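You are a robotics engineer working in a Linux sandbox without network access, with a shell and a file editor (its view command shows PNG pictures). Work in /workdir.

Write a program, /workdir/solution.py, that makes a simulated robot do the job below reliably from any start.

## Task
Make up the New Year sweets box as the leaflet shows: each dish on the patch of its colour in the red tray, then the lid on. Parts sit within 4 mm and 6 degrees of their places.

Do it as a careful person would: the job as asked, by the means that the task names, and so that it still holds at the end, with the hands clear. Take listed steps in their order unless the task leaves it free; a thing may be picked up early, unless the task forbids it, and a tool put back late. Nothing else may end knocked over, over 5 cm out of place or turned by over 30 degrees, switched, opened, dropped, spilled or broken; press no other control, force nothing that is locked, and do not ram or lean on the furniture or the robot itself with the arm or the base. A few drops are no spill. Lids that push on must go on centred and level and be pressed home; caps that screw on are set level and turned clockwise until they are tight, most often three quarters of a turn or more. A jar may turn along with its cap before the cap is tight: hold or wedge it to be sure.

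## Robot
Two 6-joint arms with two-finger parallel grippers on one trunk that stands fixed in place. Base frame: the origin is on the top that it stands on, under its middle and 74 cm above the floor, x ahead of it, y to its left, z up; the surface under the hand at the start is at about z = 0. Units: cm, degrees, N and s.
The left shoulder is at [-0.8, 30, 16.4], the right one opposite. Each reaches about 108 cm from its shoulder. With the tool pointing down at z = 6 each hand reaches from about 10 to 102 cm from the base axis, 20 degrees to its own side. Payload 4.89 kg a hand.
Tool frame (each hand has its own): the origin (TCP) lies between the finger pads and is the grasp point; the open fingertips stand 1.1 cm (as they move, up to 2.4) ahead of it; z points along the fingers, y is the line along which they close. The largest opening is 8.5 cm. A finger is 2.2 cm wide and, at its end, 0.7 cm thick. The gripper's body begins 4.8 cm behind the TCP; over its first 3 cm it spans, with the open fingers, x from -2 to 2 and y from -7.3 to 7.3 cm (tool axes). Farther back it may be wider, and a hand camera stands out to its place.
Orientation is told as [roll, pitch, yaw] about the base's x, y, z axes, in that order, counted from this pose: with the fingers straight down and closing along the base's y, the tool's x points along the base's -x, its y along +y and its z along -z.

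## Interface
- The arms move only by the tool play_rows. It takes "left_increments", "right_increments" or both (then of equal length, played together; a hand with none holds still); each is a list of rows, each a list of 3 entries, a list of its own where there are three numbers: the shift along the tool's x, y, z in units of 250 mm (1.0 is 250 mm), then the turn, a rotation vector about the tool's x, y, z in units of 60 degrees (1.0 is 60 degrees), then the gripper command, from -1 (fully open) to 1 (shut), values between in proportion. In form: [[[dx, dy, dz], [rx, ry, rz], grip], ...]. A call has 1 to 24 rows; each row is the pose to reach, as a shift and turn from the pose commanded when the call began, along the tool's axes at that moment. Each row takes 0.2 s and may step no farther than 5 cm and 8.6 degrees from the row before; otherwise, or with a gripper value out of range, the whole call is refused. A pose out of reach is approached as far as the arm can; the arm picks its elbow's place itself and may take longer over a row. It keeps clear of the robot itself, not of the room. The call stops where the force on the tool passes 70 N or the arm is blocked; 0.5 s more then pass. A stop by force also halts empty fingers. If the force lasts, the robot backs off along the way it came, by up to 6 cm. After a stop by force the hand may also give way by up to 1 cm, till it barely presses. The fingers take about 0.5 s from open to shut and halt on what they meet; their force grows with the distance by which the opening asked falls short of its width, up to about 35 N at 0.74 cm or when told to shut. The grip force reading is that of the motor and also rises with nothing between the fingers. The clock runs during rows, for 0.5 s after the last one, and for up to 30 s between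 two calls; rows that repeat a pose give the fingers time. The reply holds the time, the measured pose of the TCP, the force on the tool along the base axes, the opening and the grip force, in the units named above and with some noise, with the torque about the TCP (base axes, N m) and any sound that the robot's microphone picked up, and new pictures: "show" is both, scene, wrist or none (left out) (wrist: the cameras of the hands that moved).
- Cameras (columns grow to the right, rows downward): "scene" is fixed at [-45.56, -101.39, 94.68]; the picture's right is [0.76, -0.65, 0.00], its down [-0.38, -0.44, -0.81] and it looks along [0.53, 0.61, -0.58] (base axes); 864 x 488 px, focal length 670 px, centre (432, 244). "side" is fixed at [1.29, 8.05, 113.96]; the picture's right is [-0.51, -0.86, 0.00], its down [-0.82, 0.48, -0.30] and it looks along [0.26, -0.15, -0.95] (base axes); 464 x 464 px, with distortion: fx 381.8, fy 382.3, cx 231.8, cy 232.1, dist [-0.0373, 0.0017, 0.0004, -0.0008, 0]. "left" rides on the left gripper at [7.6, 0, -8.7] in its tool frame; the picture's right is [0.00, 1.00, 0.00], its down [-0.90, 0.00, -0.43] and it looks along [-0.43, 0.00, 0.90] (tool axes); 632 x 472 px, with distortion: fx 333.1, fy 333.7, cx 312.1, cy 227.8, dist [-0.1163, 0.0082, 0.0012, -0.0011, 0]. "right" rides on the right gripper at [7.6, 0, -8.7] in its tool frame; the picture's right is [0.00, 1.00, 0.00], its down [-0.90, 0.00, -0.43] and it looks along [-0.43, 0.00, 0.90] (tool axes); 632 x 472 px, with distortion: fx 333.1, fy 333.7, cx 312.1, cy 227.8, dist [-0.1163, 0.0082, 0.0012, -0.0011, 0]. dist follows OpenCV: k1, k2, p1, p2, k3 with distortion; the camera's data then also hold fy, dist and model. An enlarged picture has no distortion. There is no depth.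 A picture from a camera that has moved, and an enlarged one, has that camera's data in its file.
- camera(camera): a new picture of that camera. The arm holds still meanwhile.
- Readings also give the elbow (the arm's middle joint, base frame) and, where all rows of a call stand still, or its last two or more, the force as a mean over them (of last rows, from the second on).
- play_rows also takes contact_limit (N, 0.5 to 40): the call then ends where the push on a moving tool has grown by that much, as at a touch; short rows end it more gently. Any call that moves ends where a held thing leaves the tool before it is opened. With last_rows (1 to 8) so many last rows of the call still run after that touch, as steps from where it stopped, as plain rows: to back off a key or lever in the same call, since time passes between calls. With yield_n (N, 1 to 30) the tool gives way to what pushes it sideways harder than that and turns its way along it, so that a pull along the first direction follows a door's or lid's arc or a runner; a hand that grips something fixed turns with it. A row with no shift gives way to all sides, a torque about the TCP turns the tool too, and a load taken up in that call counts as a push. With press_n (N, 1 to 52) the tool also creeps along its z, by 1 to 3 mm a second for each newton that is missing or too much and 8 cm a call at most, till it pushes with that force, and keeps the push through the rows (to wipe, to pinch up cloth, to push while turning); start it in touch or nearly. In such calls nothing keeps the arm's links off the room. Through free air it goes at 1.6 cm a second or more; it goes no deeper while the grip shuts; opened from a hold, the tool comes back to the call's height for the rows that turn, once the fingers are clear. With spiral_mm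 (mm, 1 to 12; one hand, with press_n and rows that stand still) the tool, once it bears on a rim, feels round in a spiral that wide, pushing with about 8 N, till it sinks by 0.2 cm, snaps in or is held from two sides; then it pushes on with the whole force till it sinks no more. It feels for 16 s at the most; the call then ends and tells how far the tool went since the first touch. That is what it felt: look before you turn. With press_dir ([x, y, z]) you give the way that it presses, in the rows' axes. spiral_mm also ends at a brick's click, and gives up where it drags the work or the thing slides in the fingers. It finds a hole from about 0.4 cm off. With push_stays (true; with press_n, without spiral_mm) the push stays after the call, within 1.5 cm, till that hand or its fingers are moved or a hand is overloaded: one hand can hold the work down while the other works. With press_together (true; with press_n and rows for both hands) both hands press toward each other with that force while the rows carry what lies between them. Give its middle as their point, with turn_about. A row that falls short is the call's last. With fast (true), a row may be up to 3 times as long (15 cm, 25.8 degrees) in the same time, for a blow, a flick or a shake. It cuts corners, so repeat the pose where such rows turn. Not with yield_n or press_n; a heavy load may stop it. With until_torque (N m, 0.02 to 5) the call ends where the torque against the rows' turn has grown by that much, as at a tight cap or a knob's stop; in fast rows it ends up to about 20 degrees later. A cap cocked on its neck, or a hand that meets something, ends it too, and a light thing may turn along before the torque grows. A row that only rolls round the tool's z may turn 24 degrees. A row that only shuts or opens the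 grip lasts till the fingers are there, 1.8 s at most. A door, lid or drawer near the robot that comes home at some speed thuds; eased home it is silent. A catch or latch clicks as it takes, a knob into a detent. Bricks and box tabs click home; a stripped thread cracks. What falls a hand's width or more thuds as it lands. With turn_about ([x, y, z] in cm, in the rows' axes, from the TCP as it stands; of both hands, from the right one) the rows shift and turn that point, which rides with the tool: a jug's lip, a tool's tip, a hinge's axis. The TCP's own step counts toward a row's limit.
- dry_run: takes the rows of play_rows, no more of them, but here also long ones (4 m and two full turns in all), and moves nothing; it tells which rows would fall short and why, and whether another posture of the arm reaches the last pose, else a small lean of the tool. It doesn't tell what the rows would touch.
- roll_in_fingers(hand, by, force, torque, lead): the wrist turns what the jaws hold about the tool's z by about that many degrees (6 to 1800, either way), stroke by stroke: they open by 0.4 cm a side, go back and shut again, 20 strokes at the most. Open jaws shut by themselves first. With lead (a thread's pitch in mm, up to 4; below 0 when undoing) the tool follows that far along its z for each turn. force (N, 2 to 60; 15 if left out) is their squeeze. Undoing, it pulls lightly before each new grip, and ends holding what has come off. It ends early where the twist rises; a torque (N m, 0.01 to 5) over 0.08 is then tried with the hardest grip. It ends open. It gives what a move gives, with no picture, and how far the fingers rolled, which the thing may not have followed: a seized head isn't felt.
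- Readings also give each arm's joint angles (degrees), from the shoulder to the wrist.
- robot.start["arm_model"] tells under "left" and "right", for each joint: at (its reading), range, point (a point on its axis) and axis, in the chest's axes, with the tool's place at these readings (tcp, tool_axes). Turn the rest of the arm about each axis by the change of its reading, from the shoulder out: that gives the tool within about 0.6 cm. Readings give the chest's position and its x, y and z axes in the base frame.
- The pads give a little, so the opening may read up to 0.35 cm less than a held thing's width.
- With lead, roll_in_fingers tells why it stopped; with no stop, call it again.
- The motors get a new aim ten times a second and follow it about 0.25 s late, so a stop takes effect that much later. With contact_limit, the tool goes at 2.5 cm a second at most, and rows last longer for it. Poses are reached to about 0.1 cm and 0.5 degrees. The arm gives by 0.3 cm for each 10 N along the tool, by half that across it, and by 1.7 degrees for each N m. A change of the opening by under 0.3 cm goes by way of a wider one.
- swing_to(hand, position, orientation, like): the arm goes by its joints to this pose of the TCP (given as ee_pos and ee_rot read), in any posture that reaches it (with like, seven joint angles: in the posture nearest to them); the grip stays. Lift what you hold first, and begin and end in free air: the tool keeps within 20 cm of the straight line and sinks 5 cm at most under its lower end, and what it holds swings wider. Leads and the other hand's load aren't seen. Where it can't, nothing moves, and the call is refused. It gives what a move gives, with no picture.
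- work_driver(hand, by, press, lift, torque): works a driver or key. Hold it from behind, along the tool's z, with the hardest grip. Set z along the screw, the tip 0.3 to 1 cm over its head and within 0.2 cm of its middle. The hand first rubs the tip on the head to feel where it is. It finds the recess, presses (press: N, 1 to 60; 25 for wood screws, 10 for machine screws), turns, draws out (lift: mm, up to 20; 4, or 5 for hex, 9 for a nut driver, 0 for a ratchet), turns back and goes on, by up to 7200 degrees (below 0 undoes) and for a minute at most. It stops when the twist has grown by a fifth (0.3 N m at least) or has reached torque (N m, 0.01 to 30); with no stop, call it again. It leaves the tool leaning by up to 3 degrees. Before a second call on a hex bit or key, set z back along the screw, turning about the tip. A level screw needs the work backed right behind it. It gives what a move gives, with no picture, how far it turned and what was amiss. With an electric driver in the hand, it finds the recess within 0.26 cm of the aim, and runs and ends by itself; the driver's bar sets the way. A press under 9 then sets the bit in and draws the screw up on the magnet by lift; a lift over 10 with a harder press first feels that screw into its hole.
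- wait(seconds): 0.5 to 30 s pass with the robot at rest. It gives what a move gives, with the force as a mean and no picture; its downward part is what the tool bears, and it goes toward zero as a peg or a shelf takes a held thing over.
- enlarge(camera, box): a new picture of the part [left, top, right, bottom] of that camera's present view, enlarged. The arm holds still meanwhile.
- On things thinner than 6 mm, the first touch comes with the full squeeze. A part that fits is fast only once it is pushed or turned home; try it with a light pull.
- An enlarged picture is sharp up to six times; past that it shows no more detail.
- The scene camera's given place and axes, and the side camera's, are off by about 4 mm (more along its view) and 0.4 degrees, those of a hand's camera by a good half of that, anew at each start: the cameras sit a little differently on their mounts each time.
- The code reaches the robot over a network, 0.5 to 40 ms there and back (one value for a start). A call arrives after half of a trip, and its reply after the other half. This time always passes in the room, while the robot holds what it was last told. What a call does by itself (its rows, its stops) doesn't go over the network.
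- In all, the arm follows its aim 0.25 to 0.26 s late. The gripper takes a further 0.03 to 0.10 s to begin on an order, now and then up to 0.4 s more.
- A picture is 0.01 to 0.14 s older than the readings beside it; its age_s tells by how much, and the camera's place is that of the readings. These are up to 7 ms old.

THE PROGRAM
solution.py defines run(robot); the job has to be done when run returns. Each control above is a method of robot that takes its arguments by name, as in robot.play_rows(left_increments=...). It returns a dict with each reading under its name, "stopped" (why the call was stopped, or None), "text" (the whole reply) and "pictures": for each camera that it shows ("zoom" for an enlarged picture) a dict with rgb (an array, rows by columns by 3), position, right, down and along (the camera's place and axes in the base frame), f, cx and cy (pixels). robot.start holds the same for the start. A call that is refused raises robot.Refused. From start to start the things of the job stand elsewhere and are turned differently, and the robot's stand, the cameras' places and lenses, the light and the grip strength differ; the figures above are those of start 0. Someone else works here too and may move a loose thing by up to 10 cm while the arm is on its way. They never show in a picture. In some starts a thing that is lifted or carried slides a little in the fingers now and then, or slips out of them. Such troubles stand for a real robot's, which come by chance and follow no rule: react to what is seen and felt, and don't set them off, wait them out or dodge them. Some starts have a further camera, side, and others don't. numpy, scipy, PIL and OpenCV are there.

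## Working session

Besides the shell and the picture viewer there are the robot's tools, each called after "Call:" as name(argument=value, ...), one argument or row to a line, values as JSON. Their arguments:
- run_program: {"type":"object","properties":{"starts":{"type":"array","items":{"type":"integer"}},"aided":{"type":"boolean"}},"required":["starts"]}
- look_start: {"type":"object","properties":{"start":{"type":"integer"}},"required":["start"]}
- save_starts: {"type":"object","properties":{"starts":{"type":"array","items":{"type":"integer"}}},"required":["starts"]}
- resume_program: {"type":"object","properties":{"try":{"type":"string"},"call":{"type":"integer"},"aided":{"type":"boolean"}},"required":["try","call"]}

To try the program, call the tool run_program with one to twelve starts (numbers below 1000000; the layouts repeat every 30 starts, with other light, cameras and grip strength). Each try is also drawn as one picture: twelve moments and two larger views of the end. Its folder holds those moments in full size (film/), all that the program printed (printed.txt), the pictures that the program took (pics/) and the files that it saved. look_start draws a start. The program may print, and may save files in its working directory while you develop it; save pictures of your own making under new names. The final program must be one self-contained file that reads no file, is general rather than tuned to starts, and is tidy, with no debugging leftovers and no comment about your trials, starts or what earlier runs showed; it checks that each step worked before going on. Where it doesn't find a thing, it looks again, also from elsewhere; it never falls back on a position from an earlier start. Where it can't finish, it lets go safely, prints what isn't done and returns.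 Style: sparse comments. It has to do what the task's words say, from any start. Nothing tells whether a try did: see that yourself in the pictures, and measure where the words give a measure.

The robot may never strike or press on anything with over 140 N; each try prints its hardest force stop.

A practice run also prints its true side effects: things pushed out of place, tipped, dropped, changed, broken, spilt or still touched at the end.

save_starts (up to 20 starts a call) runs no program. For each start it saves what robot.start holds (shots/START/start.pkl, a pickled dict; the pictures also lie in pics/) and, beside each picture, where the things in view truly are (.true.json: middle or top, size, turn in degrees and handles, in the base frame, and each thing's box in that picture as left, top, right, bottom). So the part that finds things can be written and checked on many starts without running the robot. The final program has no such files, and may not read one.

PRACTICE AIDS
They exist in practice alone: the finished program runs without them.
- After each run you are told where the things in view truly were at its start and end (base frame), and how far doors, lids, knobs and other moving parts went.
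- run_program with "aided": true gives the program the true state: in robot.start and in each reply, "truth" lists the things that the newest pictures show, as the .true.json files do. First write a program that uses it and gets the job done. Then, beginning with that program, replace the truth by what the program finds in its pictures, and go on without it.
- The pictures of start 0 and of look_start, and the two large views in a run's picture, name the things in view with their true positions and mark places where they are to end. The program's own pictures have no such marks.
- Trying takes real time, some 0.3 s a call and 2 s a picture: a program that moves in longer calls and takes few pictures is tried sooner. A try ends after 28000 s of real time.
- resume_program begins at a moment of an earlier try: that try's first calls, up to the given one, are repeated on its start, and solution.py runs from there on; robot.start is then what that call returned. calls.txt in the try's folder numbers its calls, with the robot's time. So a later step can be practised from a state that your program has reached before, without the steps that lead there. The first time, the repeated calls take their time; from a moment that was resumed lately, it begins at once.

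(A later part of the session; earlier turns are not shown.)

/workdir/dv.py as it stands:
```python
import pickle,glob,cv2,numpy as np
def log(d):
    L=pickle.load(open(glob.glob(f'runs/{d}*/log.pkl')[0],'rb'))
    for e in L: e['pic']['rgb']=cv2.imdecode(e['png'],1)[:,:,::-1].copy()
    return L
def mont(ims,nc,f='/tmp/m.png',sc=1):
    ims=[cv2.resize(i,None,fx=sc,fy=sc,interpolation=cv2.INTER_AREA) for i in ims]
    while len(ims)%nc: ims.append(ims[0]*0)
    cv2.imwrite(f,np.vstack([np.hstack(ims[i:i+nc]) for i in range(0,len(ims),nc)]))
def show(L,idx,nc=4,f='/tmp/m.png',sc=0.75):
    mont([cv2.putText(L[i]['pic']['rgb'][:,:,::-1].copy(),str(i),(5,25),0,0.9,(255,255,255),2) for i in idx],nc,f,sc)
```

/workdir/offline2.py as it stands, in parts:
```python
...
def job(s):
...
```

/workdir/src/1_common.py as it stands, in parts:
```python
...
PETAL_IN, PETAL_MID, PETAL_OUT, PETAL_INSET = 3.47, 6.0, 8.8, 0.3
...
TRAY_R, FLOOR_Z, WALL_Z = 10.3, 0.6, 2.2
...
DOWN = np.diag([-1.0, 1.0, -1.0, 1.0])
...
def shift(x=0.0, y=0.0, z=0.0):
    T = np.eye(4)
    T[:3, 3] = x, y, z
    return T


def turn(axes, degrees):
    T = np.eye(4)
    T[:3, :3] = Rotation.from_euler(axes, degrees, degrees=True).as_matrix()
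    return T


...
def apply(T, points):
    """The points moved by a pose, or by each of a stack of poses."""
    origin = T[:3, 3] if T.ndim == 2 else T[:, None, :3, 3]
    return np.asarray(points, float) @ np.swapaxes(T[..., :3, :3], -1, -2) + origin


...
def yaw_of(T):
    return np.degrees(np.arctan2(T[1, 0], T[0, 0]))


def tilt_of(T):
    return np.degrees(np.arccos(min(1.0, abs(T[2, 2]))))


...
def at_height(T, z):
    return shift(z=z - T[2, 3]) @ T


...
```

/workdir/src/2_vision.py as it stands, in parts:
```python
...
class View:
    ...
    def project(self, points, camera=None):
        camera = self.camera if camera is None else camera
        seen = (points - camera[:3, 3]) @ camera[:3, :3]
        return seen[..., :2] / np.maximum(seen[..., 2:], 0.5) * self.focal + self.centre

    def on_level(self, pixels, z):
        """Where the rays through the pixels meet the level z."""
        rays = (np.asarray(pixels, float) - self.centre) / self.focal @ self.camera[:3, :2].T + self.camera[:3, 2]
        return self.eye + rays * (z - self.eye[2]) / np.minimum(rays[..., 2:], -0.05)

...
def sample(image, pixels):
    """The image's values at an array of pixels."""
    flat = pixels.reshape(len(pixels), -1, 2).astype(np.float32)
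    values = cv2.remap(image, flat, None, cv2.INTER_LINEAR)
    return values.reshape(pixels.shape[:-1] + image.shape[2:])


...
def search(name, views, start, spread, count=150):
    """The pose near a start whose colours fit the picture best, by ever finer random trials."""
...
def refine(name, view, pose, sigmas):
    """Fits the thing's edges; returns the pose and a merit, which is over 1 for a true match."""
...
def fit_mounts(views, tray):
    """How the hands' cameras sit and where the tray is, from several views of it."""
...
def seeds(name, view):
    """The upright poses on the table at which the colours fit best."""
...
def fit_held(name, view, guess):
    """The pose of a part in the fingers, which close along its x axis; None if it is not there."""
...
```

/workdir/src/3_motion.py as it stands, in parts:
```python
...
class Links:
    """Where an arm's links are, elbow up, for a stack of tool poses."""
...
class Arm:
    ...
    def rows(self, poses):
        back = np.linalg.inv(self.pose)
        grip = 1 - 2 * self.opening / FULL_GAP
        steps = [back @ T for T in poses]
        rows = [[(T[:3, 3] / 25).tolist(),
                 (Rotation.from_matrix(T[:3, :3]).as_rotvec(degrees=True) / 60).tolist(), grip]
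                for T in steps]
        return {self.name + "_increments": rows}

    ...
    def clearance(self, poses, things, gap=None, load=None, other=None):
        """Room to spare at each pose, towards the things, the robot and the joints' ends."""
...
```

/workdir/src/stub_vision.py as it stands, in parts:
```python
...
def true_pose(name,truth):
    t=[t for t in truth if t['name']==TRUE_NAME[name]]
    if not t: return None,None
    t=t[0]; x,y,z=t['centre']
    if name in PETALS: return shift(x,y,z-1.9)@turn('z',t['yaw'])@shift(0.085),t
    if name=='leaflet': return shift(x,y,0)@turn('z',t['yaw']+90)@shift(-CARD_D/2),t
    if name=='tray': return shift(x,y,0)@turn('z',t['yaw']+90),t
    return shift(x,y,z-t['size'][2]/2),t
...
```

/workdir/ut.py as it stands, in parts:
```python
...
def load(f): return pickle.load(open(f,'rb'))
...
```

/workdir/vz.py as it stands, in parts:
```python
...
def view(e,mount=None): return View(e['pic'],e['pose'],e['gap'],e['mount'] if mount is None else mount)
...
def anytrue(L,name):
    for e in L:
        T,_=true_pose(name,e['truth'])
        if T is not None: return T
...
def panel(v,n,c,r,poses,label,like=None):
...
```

View /tmp/m.png

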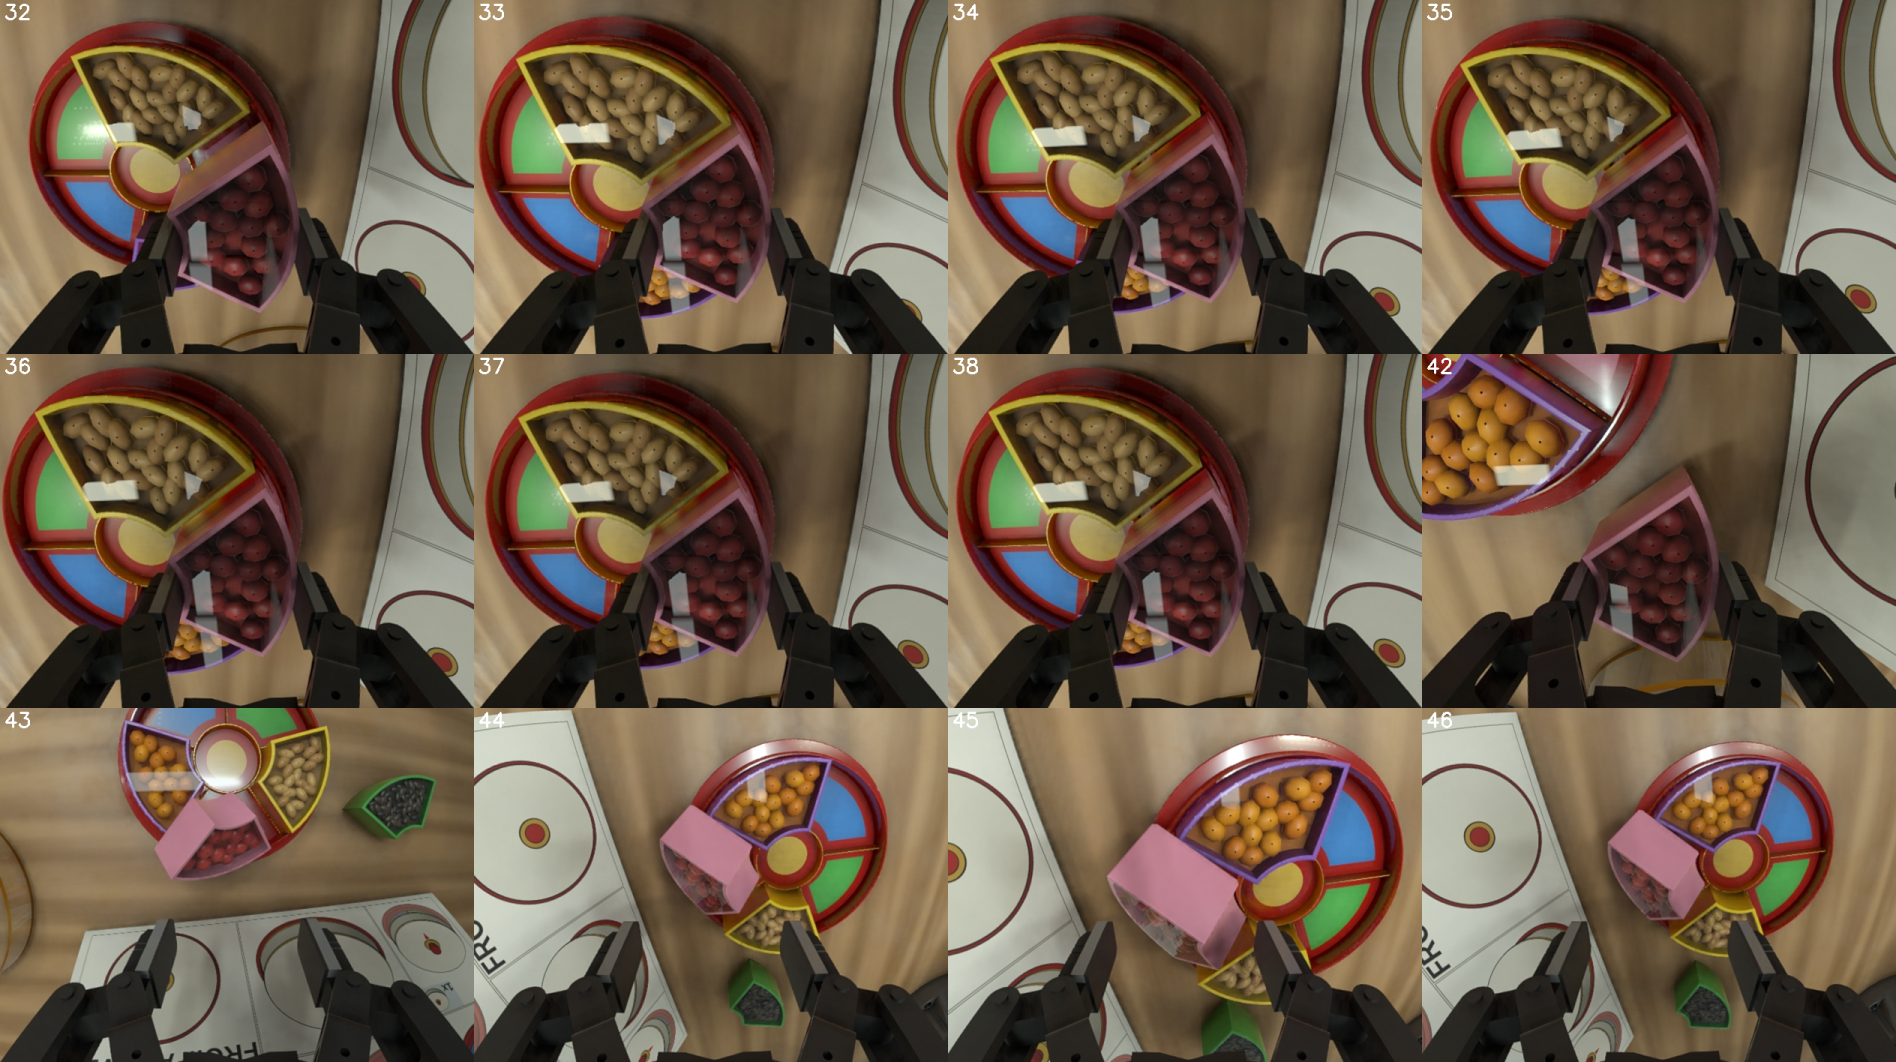

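```bash
cd /workdir; cat > t12.py <<'E'
from vz import *
L=log('013_start6'); TR=anytrue(L,'tray')
V={}
for e in L:
    if 'calibrate' in e['stack']: V.setdefault(e['arm'],[]).append(view(e))
M,tr,_=fit_mounts(V,TR); print(M,tr[:3,3],yaw_of(tr))
seat=tr@shift(PETAL_MID,0,FLOOR_Z)
for i in range(31,39):
    e=L[i]; v=view(e,M[e['arm']]); P,m=fit_held('pink',v,e['pose']@e['held_at']); D=np.linalg.inv(seat)@P
    print(i,round(m,1),D[:3,3],Rotation.from_matrix(D[:3,:3]).as_rotvec(degrees=True),true_pose('pink',e['truth'])[1])
ims=[]
for i in range(43,62):
    e=L[i]; v=view(e,M[e['arm']]); T,t=true_pose('pink',e['truth']); t0=time.time()
    S=seeds('pink',v); F=[]
    for s in S:
        for z in (1,3):
            top=v.on_level(v.project(apply(s,[0,0,3.8])),3.8+z); s2=shift(*top-[0,0,3.8])@turn('z',yaw_of(s))
            P=search('pink',[v],s2,[2,2,1.5,35,35,60],1500); F.append(refine('pink',v,P,[1,1,1,10,10,10]))
    if not F: print(i,'none'); continue
    P,m=max(F,key=lambda f:f[1])
    print(i,len(S),'%.1f'%m,apply(P,[0,0,1.9]),round(yaw_of(P)),round(tilt_of(P)),t['centre'],t['yaw'],t['tilt'],[round(f[1],1) for f in F],round(time.time()-t0,1))
    if len(ims)<9: ims.append(panel(v,'pink',t['centre'],9,[(P,(0,255,0))],'%d %.1f'%(i,m)))
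mont(ims,3,sc=0.9)
E
python3 t12.py
```

```text
{'left': array([-0.18, -0.35, -0.14,  0.24,  0.11, -0.  ]), 'right': array([ 0.07,  0.11,  0.24, -0.04,  0.03,  0.02])} [32.   11.99  0.  ] 0.16924355029623372
31 1.8 [-23.97  -7.47   0.7 ] [  0.08   0.06 -37.09] {'name': 'pink petal dish', 'centre': [14.0, 4.5, 3.2], 'size': [5.9, 9.9, 3.8], 'yaw': -37.0, 'tilt': 0, 'foot_top_z': [1.3, 5.1]}
32 1.5 [0.24 0.08 4.52] [-0.16  0.42  0.24] {'name': 'pink petal dish', 'centre': [38.1, 12.1, 7.0], 'size': [5.9, 9.9, 3.8], 'yaw': 0.0, 'tilt': 0, 'foot_top_z': [5.1, 9.0]}
33 1.2 [0.04 0.34 1.58] [-0.13  0.13  2.25] {'name': 'pink petal dish', 'centre': [37.9, 12.4, 4.1], 'size': [5.9, 9.9, 3.8], 'yaw': 2.0, 'tilt': 0, 'foot_top_z': [2.2, 6.1]}
34 1.2 [0.04 0.08 1.98] [-0.29  0.52  0.44] {'name': 'pink petal dish', 'centre': [37.9, 12.1, 4.5], 'size': [5.9, 9.9, 3.8], 'yaw': 1.0, 'tilt': 0, 'foot_top_z': [2.5, 6.4]}
35 1.6 [0.06 0.05 1.9 ] [-0.87  1.55 -0.83] {'name': 'pink petal dish', 'centre': [38.0, 12.1, 4.5], 'size': [5.9, 9.9, 3.8], 'yaw': -1.0, 'tilt': 0, 'foot_top_z': [2.5, 6.4]}
36 1.2 [-0.02 -0.05  1.32] [-0.89  0.42  0.25] {'name': 'pink petal dish', 'centre': [37.9, 12.0, 3.9], 'size': [5.9, 9.9, 3.8], 'yaw': 1.0, 'tilt': 0, 'foot_top_z': [2.0, 5.8]}
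37 1.4 [-0.15  0.01  1.83] [-1.76  1.31 -0.48] {'name': 'pink petal dish', 'centre': [37.8, 12.2, 4.5], 'size': [5.9, 9.9, 3.8], 'yaw': 0.0, 'tilt': 0, 'foot_top_z': [2.5, 6.4]}
38 1.4 [-0.08 -0.09  1.87] [-0.23  0.55 -0.18] {'name': 'pink petal dish', 'centre': [37.8, 11.9, 4.4], 'size': [5.9, 9.9, 3.8], 'yaw': 0.0, 'tilt': 0, 'foot_top_z': [2.4, 6.3]}
43 none
44 none
45 none
46 none
47 none
48 none
49 none
50 none
51 none
52 none
53 none
54 none
55 none
56 none
57 none
58 none
59 none
60 none
61 noneTraceback (most recent call last):
  File "/workdir/t12.py", line 23, in <module>
    mont(ims,3,sc=0.9)
    ~~~~^^^^^^^^^^^^^^
  File "/workdir/dv.py", line 9, in mont
    cv2.imwrite(f,np.vstack([np.hstack(ims[i:i+nc]) for i in range(0,len(ims),nc)]))
                  ~~~~~~~~~^^^^^^^^^^^^^^^^^^^^^^^^^^^^^^^^^^^^^^^^^^^^^^^^^^^^^^^^
    return _nx.concatenate(arrs, 0, dtype=dtype, casting=casting)
           ~~~~~~~~~~~~~~~^^^^^^^^^^^^^^^^^^^^^^^^^^^^^^^^^^^^^^^
ValueError: need at least one array to concatenate
```

View /tmp/m.png

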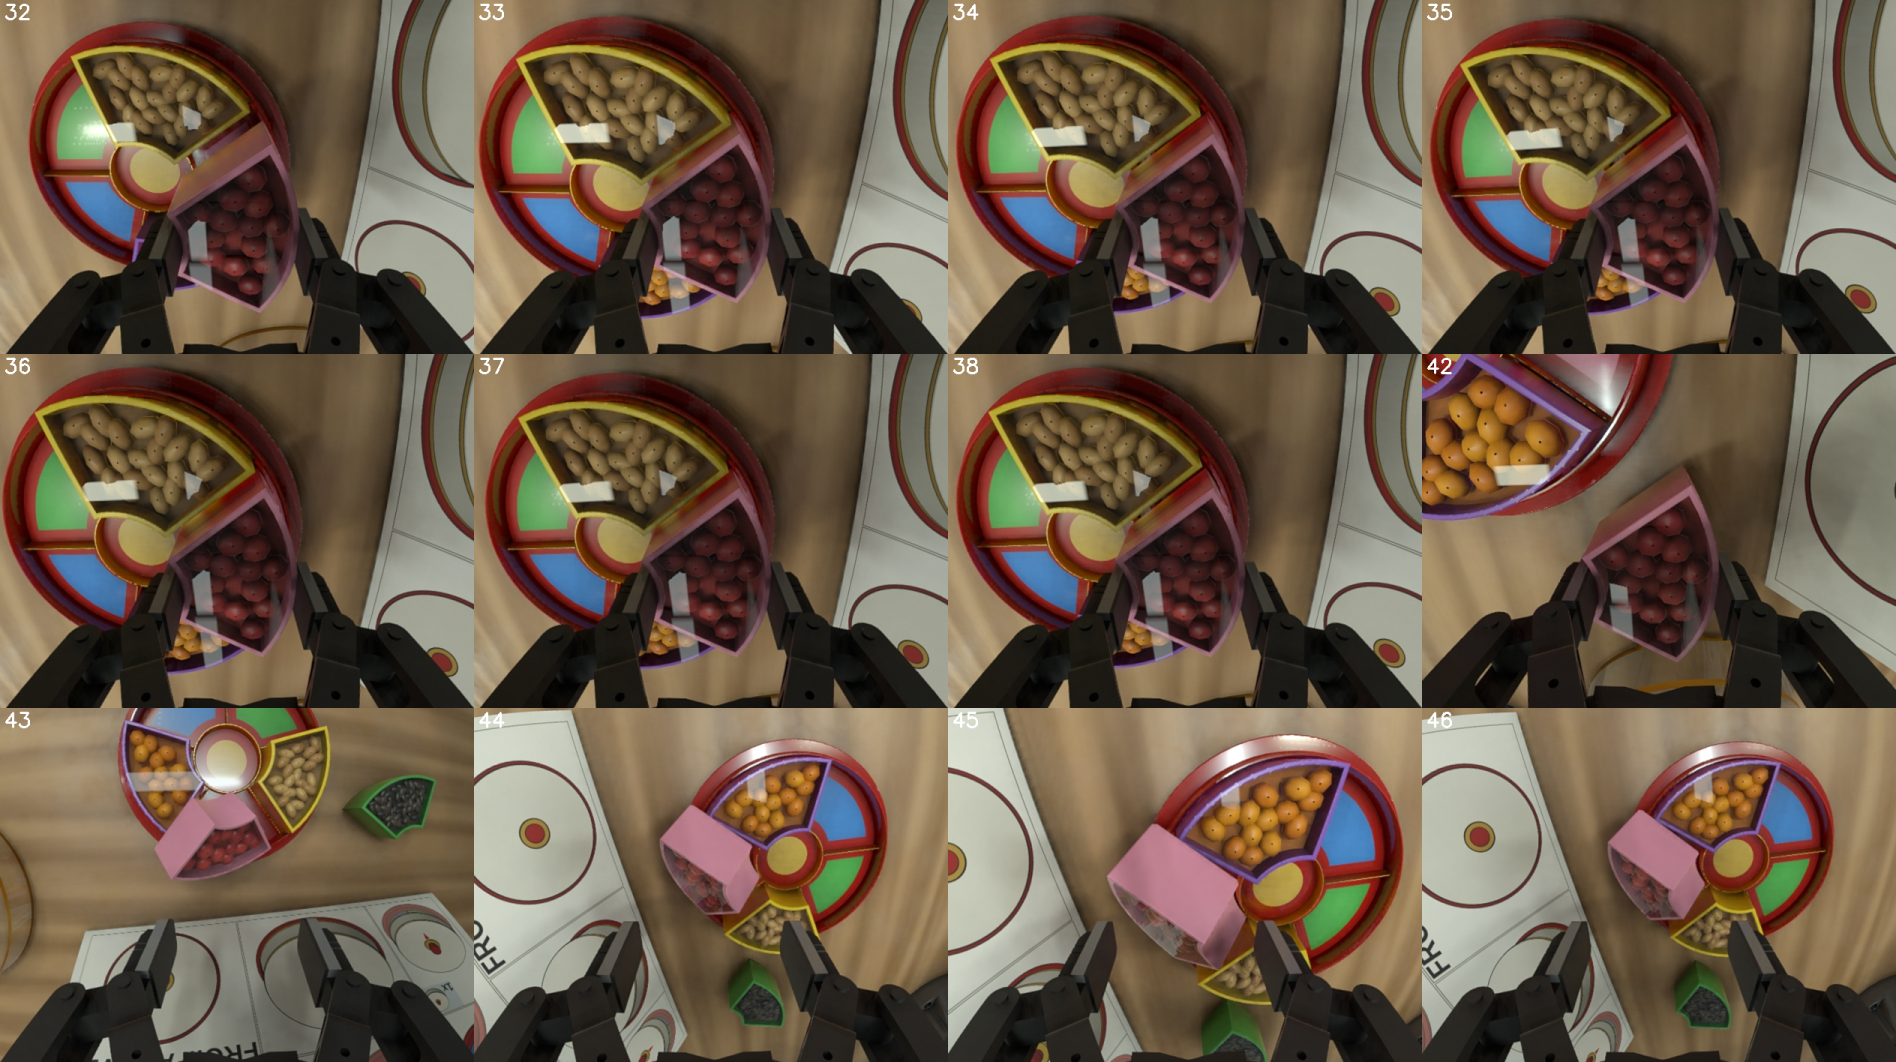

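```bash
cd /workdir; ls runs/013_start1; tail -12 runs/013_start1/calls.txt | cut -c1-400; tail -12 runs/013_start1/printed.txt | cut -c1-200; grep -c . runs/013_start26/calls.txt; grep 'dry_run no' runs/013_start*/printed.txt | cut -c1-220
```

```text
calls.txt
film
film.png
log.pkl
pics
printed.txt
solution.py
142 121.8 s dry_run
143 121.9 s dry_run
144 122.0 s dry_run
145 122.0 s dry_run
146 122.1 s dry_run
147 122.2 s dry_run
148 122.2 s dry_run
149 122.3 s dry_run
150 122.4 s dry_run
151 122.4 s dry_run
152 122.5 s dry_run
153 122.5 s dry_run
    dry_run no left [[33.8, 7.8, 18.0], [30.0, 16.0, 56.0]]
    dry_run no left [[33.8, 7.8, 18.0], [32.0, 8.0, 37.0], [30.0, 16.0, 56.0]]
    dry_run no left [[33.8, 7.8, 18.0], [32.0, 8.0, 18.0], [30.0, 16.0, 56.0]]
    dry_run no left [[33.8, 7.8, 18.0], [32.0, 8.0, 56.0], [30.0, 16.0, 56.0]]
the left arm finds no way back
    dry_run no left [[33.8, 7.8, 18.0], [30.0, 16.0, 56.0]]
    dry_run no left [[33.8, 7.8, 18.0], [32.0, 8.0, 37.0], [30.0, 16.0, 56.0]]
    dry_run no left [[33.8, 7.8, 18.0], [32.0, 8.0, 18.0], [30.0, 16.0, 56.0]]
    dry_run no left [[33.8, 7.8, 18.0], [32.0, 8.0, 56.0], [30.0, 16.0, 56.0]]
the left arm finds no way back
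Not done: pink, blue, green, centre, lid
real 188 s cpu 9 s looks 24
336
runs/013_start1/printed.txt:    dry_run no left [[33.8, 7.8, 18.0], [30.0, 16.0, 56.0]]
runs/013_start1/printed.txt:    dry_run no left [[33.8, 7.8, 18.0], [32.0, 8.0, 37.0], [30.0, 16.0, 56.0]]
runs/013_start1/printed.txt:    dry_run no left [[33.8, 7.8, 18.0], [32.0, 8.0, 18.0], [30.0, 16.0, 56.0]]
runs/013_start1/printed.txt:    dry_run no left [[33.8, 7.8, 18.0], [32.0, 8.0, 56.0], [30.0, 16.0, 56.0]]
runs/013_start1/printed.txt:    dry_run no left [[33.8, 7.8, 18.0], [30.0, 16.0, 56.0]]
runs/013_start1/printed.txt:    dry_run no left [[33.8, 7.8, 18.0], [32.0, 8.0, 37.0], [30.0, 16.0, 56.0]]
runs/013_start1/printed.txt:    dry_run no left [[33.8, 7.8, 18.0], [32.0, 8.0, 18.0], [30.0, 16.0, 56.0]]
runs/013_start1/printed.txt:    dry_run no left [[33.8, 7.8, 18.0], [32.0, 8.0, 56.0], [30.0, 16.0, 56.0]]
runs/013_start1/printed.txt:    dry_run no left [[33.8, 7.8, 18.0], [30.0, 16.0, 56.0]]
runs/013_start1/printed.txt:    dry_run no left [[33.8, 7.8, 18.0], [32.0, 8.0, 37.0], [30.0, 16.0, 56.0]]
runs/013_start1/printed.txt:    dry_run no left [[33.8, 7.8, 18.0], [32.0, 8.0, 18.0], [30.0, 16.0, 56.0]]
runs/013_start1/printed.txt:    dry_run no left [[33.8, 7.8, 18.0], [32.0, 8.0, 56.0], [30.0, 16.0, 56.0]]
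runs/013_start1/printed.txt:    dry_run no left [[33.8, 7.8, 18.0], [30.0, 16.0, 56.0]]
runs/013_start1/printed.txt:    dry_run no left [[33.8, 7.8, 18.0], [32.0, 8.0, 37.0], [30.0, 16.0, 56.0]]
runs/013_start1/printed.txt:    dry_run no left [[33.8, 7.8, 18.0], [32.0, 8.0, 18.0], [30.0, 16.0, 56.0]]
runs/013_start1/printed.txt:    dry_run no left [[33.8, 7.8, 18.0], [32.0, 8.0, 56.0], [30.0, 16.0, 56.0]]
runs/013_start1/printed.txt:    dry_run no left [[33.8, 7.8, 18.0], [30.0, 16.0, 56.0]]
runs/013_start1/printed.txt:    dry_run no left [[33.8, 7.8, 18.0], [32.0, 8.0, 37.0], [30.0, 16.0, 56.0]]
runs/013_start1/printed.txt:    dry_run no left [[33.8, 7.8, 18.0], [32.0, 8.0, 18.0], [30.0, 16.0, 56.0]]
runs/013_start1/printed.txt:    dry_run no left [[33.8, 7.8, 18.0], [32.0, 8.0, 56.0], [30.0, 16.0, 56.0]]
runs/013_start1/printed.txt:    dry_run no left [[33.8, 7.8, 18.0], [30.0, 16.0, 56.0]]
runs/013_start1/printed.txt:    dry_run no left [[33.8, 7.8, 18.0], [32.0, 8.0, 37.0], [30.0, 16.0, 56.0]]
runs/013_start1/printed.txt:    dry_run no left [[33.8, 7.8, 18.0], [32.0, 8.0, 18.0], [30.0, 16.0, 56.0]]
runs/013_start1/printed.txt:    dry_run no left [[33.8, 7.8, 18.0], [32.0, 8.0, 56.0], [30.0, 16.0, 56.0]]
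runs/013_start1/printed.txt:    dry_run no left [[33.8, 7.8, 18.0], [30.0, 16.0, 56.0]]
runs/013_start1/printed.txt:    dry_run no left [[33.8, 7.8, 18.0], [32.0, 8.0, 37.0], [30.0, 16.0, 56.0]]
runs/013_start1/printed.txt:    dry_run no left [[33.8, 7.8, 18.0], [32.0, 8.0, 18.0], [30.0, 16.0, 56.0]]
runs/013_start1/printed.txt:    dry_run no left [[33.8, 7.8, 18.0], [32.0, 8.0, 56.0], [30.0, 16.0, 56.0]]
runs/013_start1/printed.txt:    dry_run no left [[33.8, 7.8, 18.0], [30.0, 16.0, 56.0]]
runs/013_start1/printed.txt:    dry_run no left [[33.8, 7.8, 18.0], [32.0, 8.0, 37.0], [30.0, 16.0, 56.0]]
runs/013_start1/printed.txt:    dry_run no left [[33.8, 7.8, 18.0], [32.0, 8.0, 18.0], [30.0, 16.0, 56.0]]
runs/013_start1/printed.txt:    dry_run no left [[33.8, 7.8, 18.0], [32.0, 8.0, 56.0], [30.0, 16.0, 56.0]]
runs/013_start1/printed.txt:    dry_run no left [[33.8, 7.8, 18.0], [30.0, 16.0, 56.0]]
runs/013_start1/printed.txt:    dry_run no left [[33.8, 7.8, 18.0], [32.0, 8.0, 37.0], [30.0, 16.0, 56.0]]
runs/013_start1/printed.txt:    dry_run no left [[33.8, 7.8, 18.0], [32.0, 8.0, 18.0], [30.0, 16.0, 56.0]]
runs/013_start1/printed.txt:    dry_run no left [[33.8, 7.8, 18.0], [32.0, 8.0, 56.0], [30.0, 16.0, 56.0]]
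runs/013_start1/printed.txt:    dry_run no left [[33.8, 7.8, 18.0], [30.0, 16.0, 56.0]]
runs/013_start1/printed.txt:    dry_run no left [[33.8, 7.8, 18.0], [32.0, 8.0, 37.0], [30.0, 16.0, 56.0]]
runs/013_start1/printed.txt:    dry_run no left [[33.8, 7.8, 18.0], [32.0, 8.0, 18.0], [30.0, 16.0, 56.0]]
runs/013_start1/printed.txt:    dry_run no left [[33.8, 7.8, 18.0], [32.0, 8.0, 56.0], [30.0, 16.0, 56.0]]
runs/013_start1/printed.txt:    dry_run no left [[33.8, 7.8, 18.0], [30.0, 16.0, 56.0]]
runs/013_start1/printed.txt:    dry_run no left [[33.8, 7.8, 18.0], [32.0, 8.0, 37.0], [30.0, 16.0, 56.0]]
runs/013_start1/printed.txt:    dry_run no left [[33.8, 7.8, 18.0], [32.0, 8.0, 18.0], [30.0, 16.0, 56.0]]
runs/013_start1/printed.txt:    dry_run no left [[33.8, 7.8, 18.0], [32.0, 8.0, 56.0], [30.0, 16.0, 56.0]]
runs/013_start1/printed.txt:    dry_run no left [[33.8, 7.8, 18.0], [30.0, 16.0, 56.0]]
runs/013_start1/printed.txt:    dry_run no left [[33.8, 7.8, 18.0], [32.0, 8.0, 37.0], [30.0, 16.0, 56.0]]
runs/013_start1/printed.txt:    dry_run no left [[33.8, 7.8, 18.0], [32.0, 8.0, 18.0], [30.0, 16.0, 56.0]]
runs/013_start1/printed.txt:    dry_run no left [[33.8, 7.8, 18.0], [32.0, 8.0, 56.0], [30.0, 16.0, 56.0]]
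runs/013_start1/printed.txt:    dry_run no left [[33.8, 7.8, 18.0], [30.0, 16.0, 56.0]]
runs/013_start1/printed.txt:    dry_run no left [[33.8, 7.8, 18.0], [32.0, 8.0, 37.0], [30.0, 16.0, 56.0]]
runs/013_start1/printed.txt:    dry_run no left [[33.8, 7.8, 18.0], [32.0, 8.0, 18.0], [30.0, 16.0, 56.0]]
runs/013_start1/printed.txt:    dry_run no left [[33.8, 7.8, 18.0], [32.0, 8.0, 56.0], [30.0, 16.0, 56.0]]
runs/013_start26/printed.txt:    dry_run no left [[23.1, 17.0, 12.0], [23.1, 17.0, 11.4], [23.1, 17.0, 3.9]]
runs/013_start26/printed.txt:    dry_run no left [[24.0, 16.0, 12.4], [23.1, 17.0, 12.0], [23.1, 17.0, 11.4], [23.1, 17.0, 3.9]]
runs/013_start26/printed.txt:    dry_run no left [[24.0, 16.0, 12.9], [23.1, 17.0, 12.0], [23.1, 17.0, 11.4], [23.1, 17.0, 3.9]]
runs/013_start26/printed.txt:    dry_run no left [[24.0, 16.0, 12.0], [23.1, 17.0, 12.0], [23.1, 17.0, 11.4], [23.1, 17.0, 3.9]]
runs/013_start26/printed.txt:    dry_run no left [[23.1, 17.0, 9.1], [28.9, 2.8, 9.1], [28.9, 2.8, 4.4]]
runs/013_start26/printed.txt:    dry_run no left [[23.1, 17.0, 9.1], [24.0, 16.0, 9.1], [28.9, 2.8, 9.1], [28.9, 2.8, 4.4]]
runs/013_start26/printed.txt:    dry_run no left [[23.1, 17.0, 9.1], [24.0, 16.0, 9.1], [28.9, 2.8, 9.1], [28.9, 2.8, 4.4]]
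runs/013_start26/printed.txt:    dry_run no left [[23.1, 17.0, 9.1], [24.0, 16.0, 9.1], [28.9, 2.8, 9.1], [28.9, 2.8, 4.4]]
```

```bash
cd /workdir; cat kin.py; cat offline2.py; python3 - <<'E'
import pickle
s=pickle.load(open('shots/1/start.pkl','rb')); print(s['arm_model']['left'])
E
```

```text
import numpy as np
def ik(p,R):
    z=R[:,2]; W=p-24.2*z; v=W[:2]-[6,42]; r=np.hypot(*v)
    if r<13.5: return None
    ph=np.arctan2(v[1],v[0])+np.arcsin(13.4/r)
    u=np.array([np.cos(ph),np.sin(ph),0]); l=np.array([u[1],-u[0],0])
    a=np.cross(l,z); a/=np.linalg.norm(a)
    P4=W-10*a; S=np.array([6,42,16.4]); al=(P4-S)@u; dz=P4[2]-16.4; D=np.hypot(al,dz)
    c=(42.5**2+D*D-39.2**2)/(2*42.5*D)
    if abs(c)>1: return None
    e=np.arctan2(dz,al)+np.arccos(c)
    E=S+42.5*(np.cos(e)*u+[0,0,np.sin(e)])
    el=180-np.degrees(np.arccos((42.5**2+39.2**2-D*D)/(2*42.5*39.2)))
    return dict(W=W,P4=P4,E=E,S=S,u=u,l=l,a=a,el=el,sh=90-np.degrees(e),r=r,ph=ph)
def sd(P,A,B):
    P=np.atleast_2d(P); d=B-A; t=np.clip((P-A)@d/(d@d),0,1)
    return np.linalg.norm(P-A-t[:,None]*d,axis=1)
import os,sys,pickle,time
exec(''.join(open('src/'+f).read() for f in ('1_common.py','stub_vision.py','3_motion.py','4_job.py')))
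from lay2 import L
class R:
    class Refused(Exception): pass
def job(s):
    r=R(); r.start=pickle.load(open(f'shots/{s}/start.pkl','rb'))
    j=Job(r); rd=j.arms[0].readings
    for a in j.arms: rd[a.name+'_ee_pos']=a.rest[:3,3]; rd[a.name+'_ee_rot']=[0,0,0]
    for n in TRUE_NAME:
        T,_=true_pose(n,list(L[s].values()))
        j.things[n]=T if T is not None else shift(32,2 if s!=20 else -3) if s!=17 else shift(32,12)
    j.things['corner']=shift(74,j.things['tray'][1,3]+60)
    return j
if __name__=='__main__':
  for s in (map(int,sys.argv[1:]) if sys.argv[1:] else range(30)):
    j=job(s); out=[]
    for n in ORDER:
        t0=time.time(); pl=j.grip_plans(n)
        if pl:
            a,g=pl[0]; ok=next(a.routes(shift(z=HOVER)@j.things[n]@g,j.things,12),None)
            out.append(f'{n[:3]}:{a.name[0]}{len(ok) if ok else "NOROUTE"}')
        else:
            r=''
            for a,T,st in itertools.islice(j.slide_plans(n),4):
                a.readings[a.name+'_finger_gap']=0
                ok=next(a.routes(T@shift(z=-HOVER),j.things,12),None); r+=f'{a.name[0]}{tilt_of(T):.0f}:{len(ok) if ok else "X"} '
                if ok: break
            out.append(f'{n[:3]}:SLIDE({r}{time.time()-t0:.1f}s)')
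        j.things[n]=j.seat(n,j.things[n]); j.done.append(n)
    print(s,' '.join(out))
{'at': [4.24, 8.81, 0.0, 82.46, 91.28, 89.98, 4.25], 'range': [[-170.0, 170.0], [-95.0, 112.0], [0.0, 0.0], [2.0, 164.0], [-66.0, 273.0], [-170.0, 170.0], [-175.0, 175.0]], 'point': [[6.0, 42.0, 0.0], [4.98, 28.24, 0.0], [4.98, 28.24, 0.0], [12.44, 40.82, 42.0], [51.52, 37.92, 41.14], [50.58, 25.26, 41.14], [60.56, 24.51, 31.14]], 'axis': [[0.0, 0.0, -1.0], [0.074, 0.9973, 0.0], [0.0, 0.0, 0.0], [0.074, 0.9973, 0.0], [-0.074, -0.9973, 0.0], [0.9973, -0.074, 0.0003], [-0.0002, 0.0003, 1.0]], 'slides': [False, False, False, False, False, False, False], 'tcp': [60.56, 24.51, 16.93], 'tool_axes': [[-1.0, -0.0002, -0.0002], [-0.0002, 1.0, -0.0003], [0.0002, -0.0003, -1.0]]}
```

```bash
cd /workdir; grep -n -v dry_run runs/013_start1/calls.txt | tail -4; cat > src/probe.py <<'E'

def run(robot):
    rd=dict(robot.start); a,b=Arm(robot,rd,'left'),Arm(robot,rd,'right'); a.other,b.other=b,a
    print({k:v for k,v in rd.items() if 'joint' in k or 'ee_' in k})
    stops=[at_height(a.pose,18),a.rest]
    poses=a.sample([a.pose]+stops,0.2)
    print(np.round(Links(a,poses).spin),[round(yaw_of(T@DOWN)) for T in poses])
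    print(robot.dry_run(**a.rows(poses))['text'])
    poses=a.sample([a.pose]+stops,0.6)[:24]
    print(robot.dry_run(**a.rows(poses))['text'])
E
cat > probe.sh <<'E'
#!/bin/bash
cd /workdir; cat src/1_common.py src/2_vision.py src/3_motion.py src/4_job.py "$@" > solution.py; python3 -m py_compile solution.py
E
chmod +x probe.sh; cp runs/013_start1/solution.py /tmp/old.py; python3 - <<'E'
s=open('/workdir/src/probe.py').read()
s=s.replace("rd=dict(robot.start); a,b=Arm(robot,rd,'left'),Arm(robot,rd,'right')","rd=dict(robot.start); robot.start.setdefault('arm_model',{'left':{'point':[[6,42,0]]},'right':{'point':[[6,-42,0]]}}); rd.update(robot.wait(seconds=0.5)); rd.setdefault('chest position',[0,0,16.4]); a,b=Arm(robot,rd,'left'),Arm(robot,rd,'right')")
open('/workdir/src/probe.py','w').write(s)
E
./mk.sh src/probe.py
```

```text
98:98 116.4 s play_rows
99:99 117.5 s play_rows
100:100 118.6 s play_rows
101:101 118.7 s camera
```

Call:
resume_program(
  try="013_start1",
  call=101,
)

```text
start 1: the program ran to its end; ended at 119 s after 3 calls; force stops 0; side effects: none; picture: runs/014_start1/film.png
truly, at the start (base frame, cm): pink petal dish middle [23.8, -21.0, 1.9], turned 178.0 degrees; yellow petal dish middle [11.2, 26.7, 1.9], turned -122.0 degrees; green petal dish middle [43.2, 22.3, 1.9], turned 125.0 degrees; blue petal dish middle [25.1, -40.4, 1.9], turned 104.0 degrees; purple petal dish middle [28.8, 24.7, 1.9], turned -130.0 degrees; round centre dish middle [42.3, 35.8, 1.9], turned 126.0 degrees; gift tray lid middle [51.6, -31.8, 3.6], turned 92.0 degrees; leaflet middle [61.2, 3.2, 13.3], turned -88.0 degrees
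truly, at the end (base frame, cm): pink petal dish middle [23.8, -21.0, 1.9], turned 178.0 degrees; yellow petal dish middle [33.9, 7.6, 2.5], turned 71.0 degrees; green petal dish middle [43.2, 22.3, 1.9], turned 125.0 degrees; blue petal dish middle [25.1, -40.4, 1.9], turned 104.0 degrees; purple petal dish middle [33.9, -3.5, 2.5], turned -71.0 degrees; round centre dish middle [42.3, 35.8, 1.9], turned 126.0 degrees; gift tray lid middle [51.6, -31.8, 3.6], turned 92.0 degrees; round gift tray middle [32.0, 2.0, 1.1], turned -90.0 degrees; leaflet middle [61.2, 3.2, 13.3], turned -88.0 degrees
{'left_ee_pos': [33.81, 7.75, 11.99], 'left_ee_rot': [0.1, 0.1, 161.6], 'left_joint angles': [33.2, 0.0, 0.0, 125.4, 125.6, 89.9, -165.2], 'right_ee_pos': [30.04, -16.03, 55.94], 'right_ee_rot': [0.0, 0.0, 0.0], 'right_joint angles': [25.0, -12.8, 0.0, 68.1, 55.3, 90.0, 25.0]}
[-165. -141. -117.  -93.  -70.  -46.  -22.    1.   25.] [162, -174, -149, -124, -99, -74, -50, -25, 0]
left hand would fall short: row 9 (row 9: joint 6 at its end (1 is at the shoulder); short by 2.3 cm and 159.0 degrees; another posture of the arm reaches the last pose)
left hand would fall short: row 24 (row 24: joint 6 at its end (1 is at the shoulder); short by 0.9 cm and 175.0 degrees; another posture of the arm reaches the last pose)
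```

```bash
cd /workdir; python3 - <<'E'
s=open('src/3_motion.py').read()
a=s.index("        steps = [back @ T for T in poses]"); b=s.index("        return {self.name + \"_increments\"")
s=s[:a]+'''        rows, last = [], np.zeros(3)
        for step in back @ np.array(poses):
            short = Rotation.from_matrix(step[:3, :3]).as_rotvec(degrees=True)
            long = short * (1 - 360 / max(np.linalg.norm(short), 1e-9))
            last = long if np.linalg.norm(long - last) < min(90, np.linalg.norm(short - last)) < np.linalg.norm(long) else short
            rows.append([(step[:3, 3] / 25).tolist(), (last / 60).tolist(), grip])
'''+s[b:]
s=s.replace('''            long = short * (1 - 360 / max(np.linalg.norm(short), 1e-9))
            last = long if np.linalg.norm(long - last) < min(90, np.linalg.norm(short - last)) < np.linalg.norm(long) else short
''','''            last = short * (1 - 360 / np.linalg.norm(short)) if np.linalg.norm(short - last) > 180 else short
''')
open('src/3_motion.py','w').write(s)
E
cat > t13.py <<'E'
exec(open('offline2.py').read().split("if __name__")[0])
from dv import log
np.set_printoptions(precision=1,suppress=True,linewidth=200)
j=job(8); e=log('013_start8')[-1]; a=j.arms[0]; j.things=e['things']; print(j.things['corner'][:2,3],e['pose'][:3,3],yaw_of(e['pose']@DOWN))
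rd=a.readings; rd['left_ee_pos']=e['pose'][:3,3]; rd['left_ee_rot']=[0,0,yaw_of(e['pose']@DOWN)]
P=a.sample([a.pose,at_height(a.pose,18),a.rest],0.6)
print(a.clearance(P,j.things)); print(a.clearance(P,{})); lk=Links(a,P); print((lk.balls[:,:,1]+lk.radii).max(1),lk.balls[:,:,1].argmax(1))
for x in (24,30,36,42,48):
  for z in (44,56):
    P=np.array([shift(x,y,z)@DOWN for y in (8,16,24,32,40)]); lk=Links(a,P); print(x,z,(lk.balls[:,:,1]+lk.radii).max(1),(lk.balls[:,:,1]-lk.radii).min(1),a.clearance(P,j.things))
E
python3 t13.py
```

```text
[74. 52.] [ 33.8 -13.7  12. ] 18.000000000000004
[ 2.6 -0.3 -2.8 -4.  -3.5 -1.5  1.1  3.3  2.2  1.5  1.2  1.3  1.7]
[ 2.6 -0.3 -2.8 -4.  -3.5 -1.5  1.1  3.8  6.4  8.1 10.2 12.9 12.8]
[36.3 36.7 39.5 42.2 44.7 46.9 48.8 50.2 51.3 52.  52.3 52.2 51.8] [12 12  4  4  4  4  4  4  4  4  4  4  4]
24 44 [55.5 57.  53.3 48.9 49.3] [ 2.2 10.2 18.2 17.1  5.8] [-2.  -3.5  0.2  4.6  0.9]
24 56 [52.1 54.3 52.  48.9 49.3] [ 2.2 10.2 18.2 18.2  9.8] [ 1.4 -0.8  1.5  4.6  4.2]
30 44 [52.8 54.  51.3 49.6 52.7] [ 2.2 10.2 18.2 19.1 12. ] [ 0.7 -0.5  2.2  3.9  0.8]
30 56 [49.8 51.8 50.4 49.6 52.7] [ 2.2 10.2 18.2 20.  14.7] [3.7 1.7 3.1 3.9 0.8]
36 44 [50.2 51.5 50.  50.  54.3] [ 2.2 10.2 18.2 20.4 15.9] [ 3.3  2.   3.5  3.5 -0.8]
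36 56 [47.6 49.7 49.2 50.  54.3] [ 2.2 10.2 18.2 21.  18. ] [ 5.9  3.8  4.3  3.5 -0.8]
42 44 [48.  49.6 49.  50.2 55.3] [ 2.2 10.2 18.2 21.3 18.7] [ 5.5  3.9  4.5  3.3 -1.8]
42 56 [45.5 48.  48.4 50.2 55.3] [ 2.2 10.2 18.2 21.7 20.3] [ 6.4  5.5  5.1  3.3 -1.8]
48 44 [46.  47.9 48.3 50.3 56. ] [ 2.2 10.2 18.2 21.9 20.7] [ 7.5  5.6  5.2  3.2 -2.5]
48 56 [43.5 46.5 47.7 50.3 56. ] [ 2.2 10.2 18.2 22.3 22.1] [ 3.9  6.5  5.8  3.2 -2.5]
```

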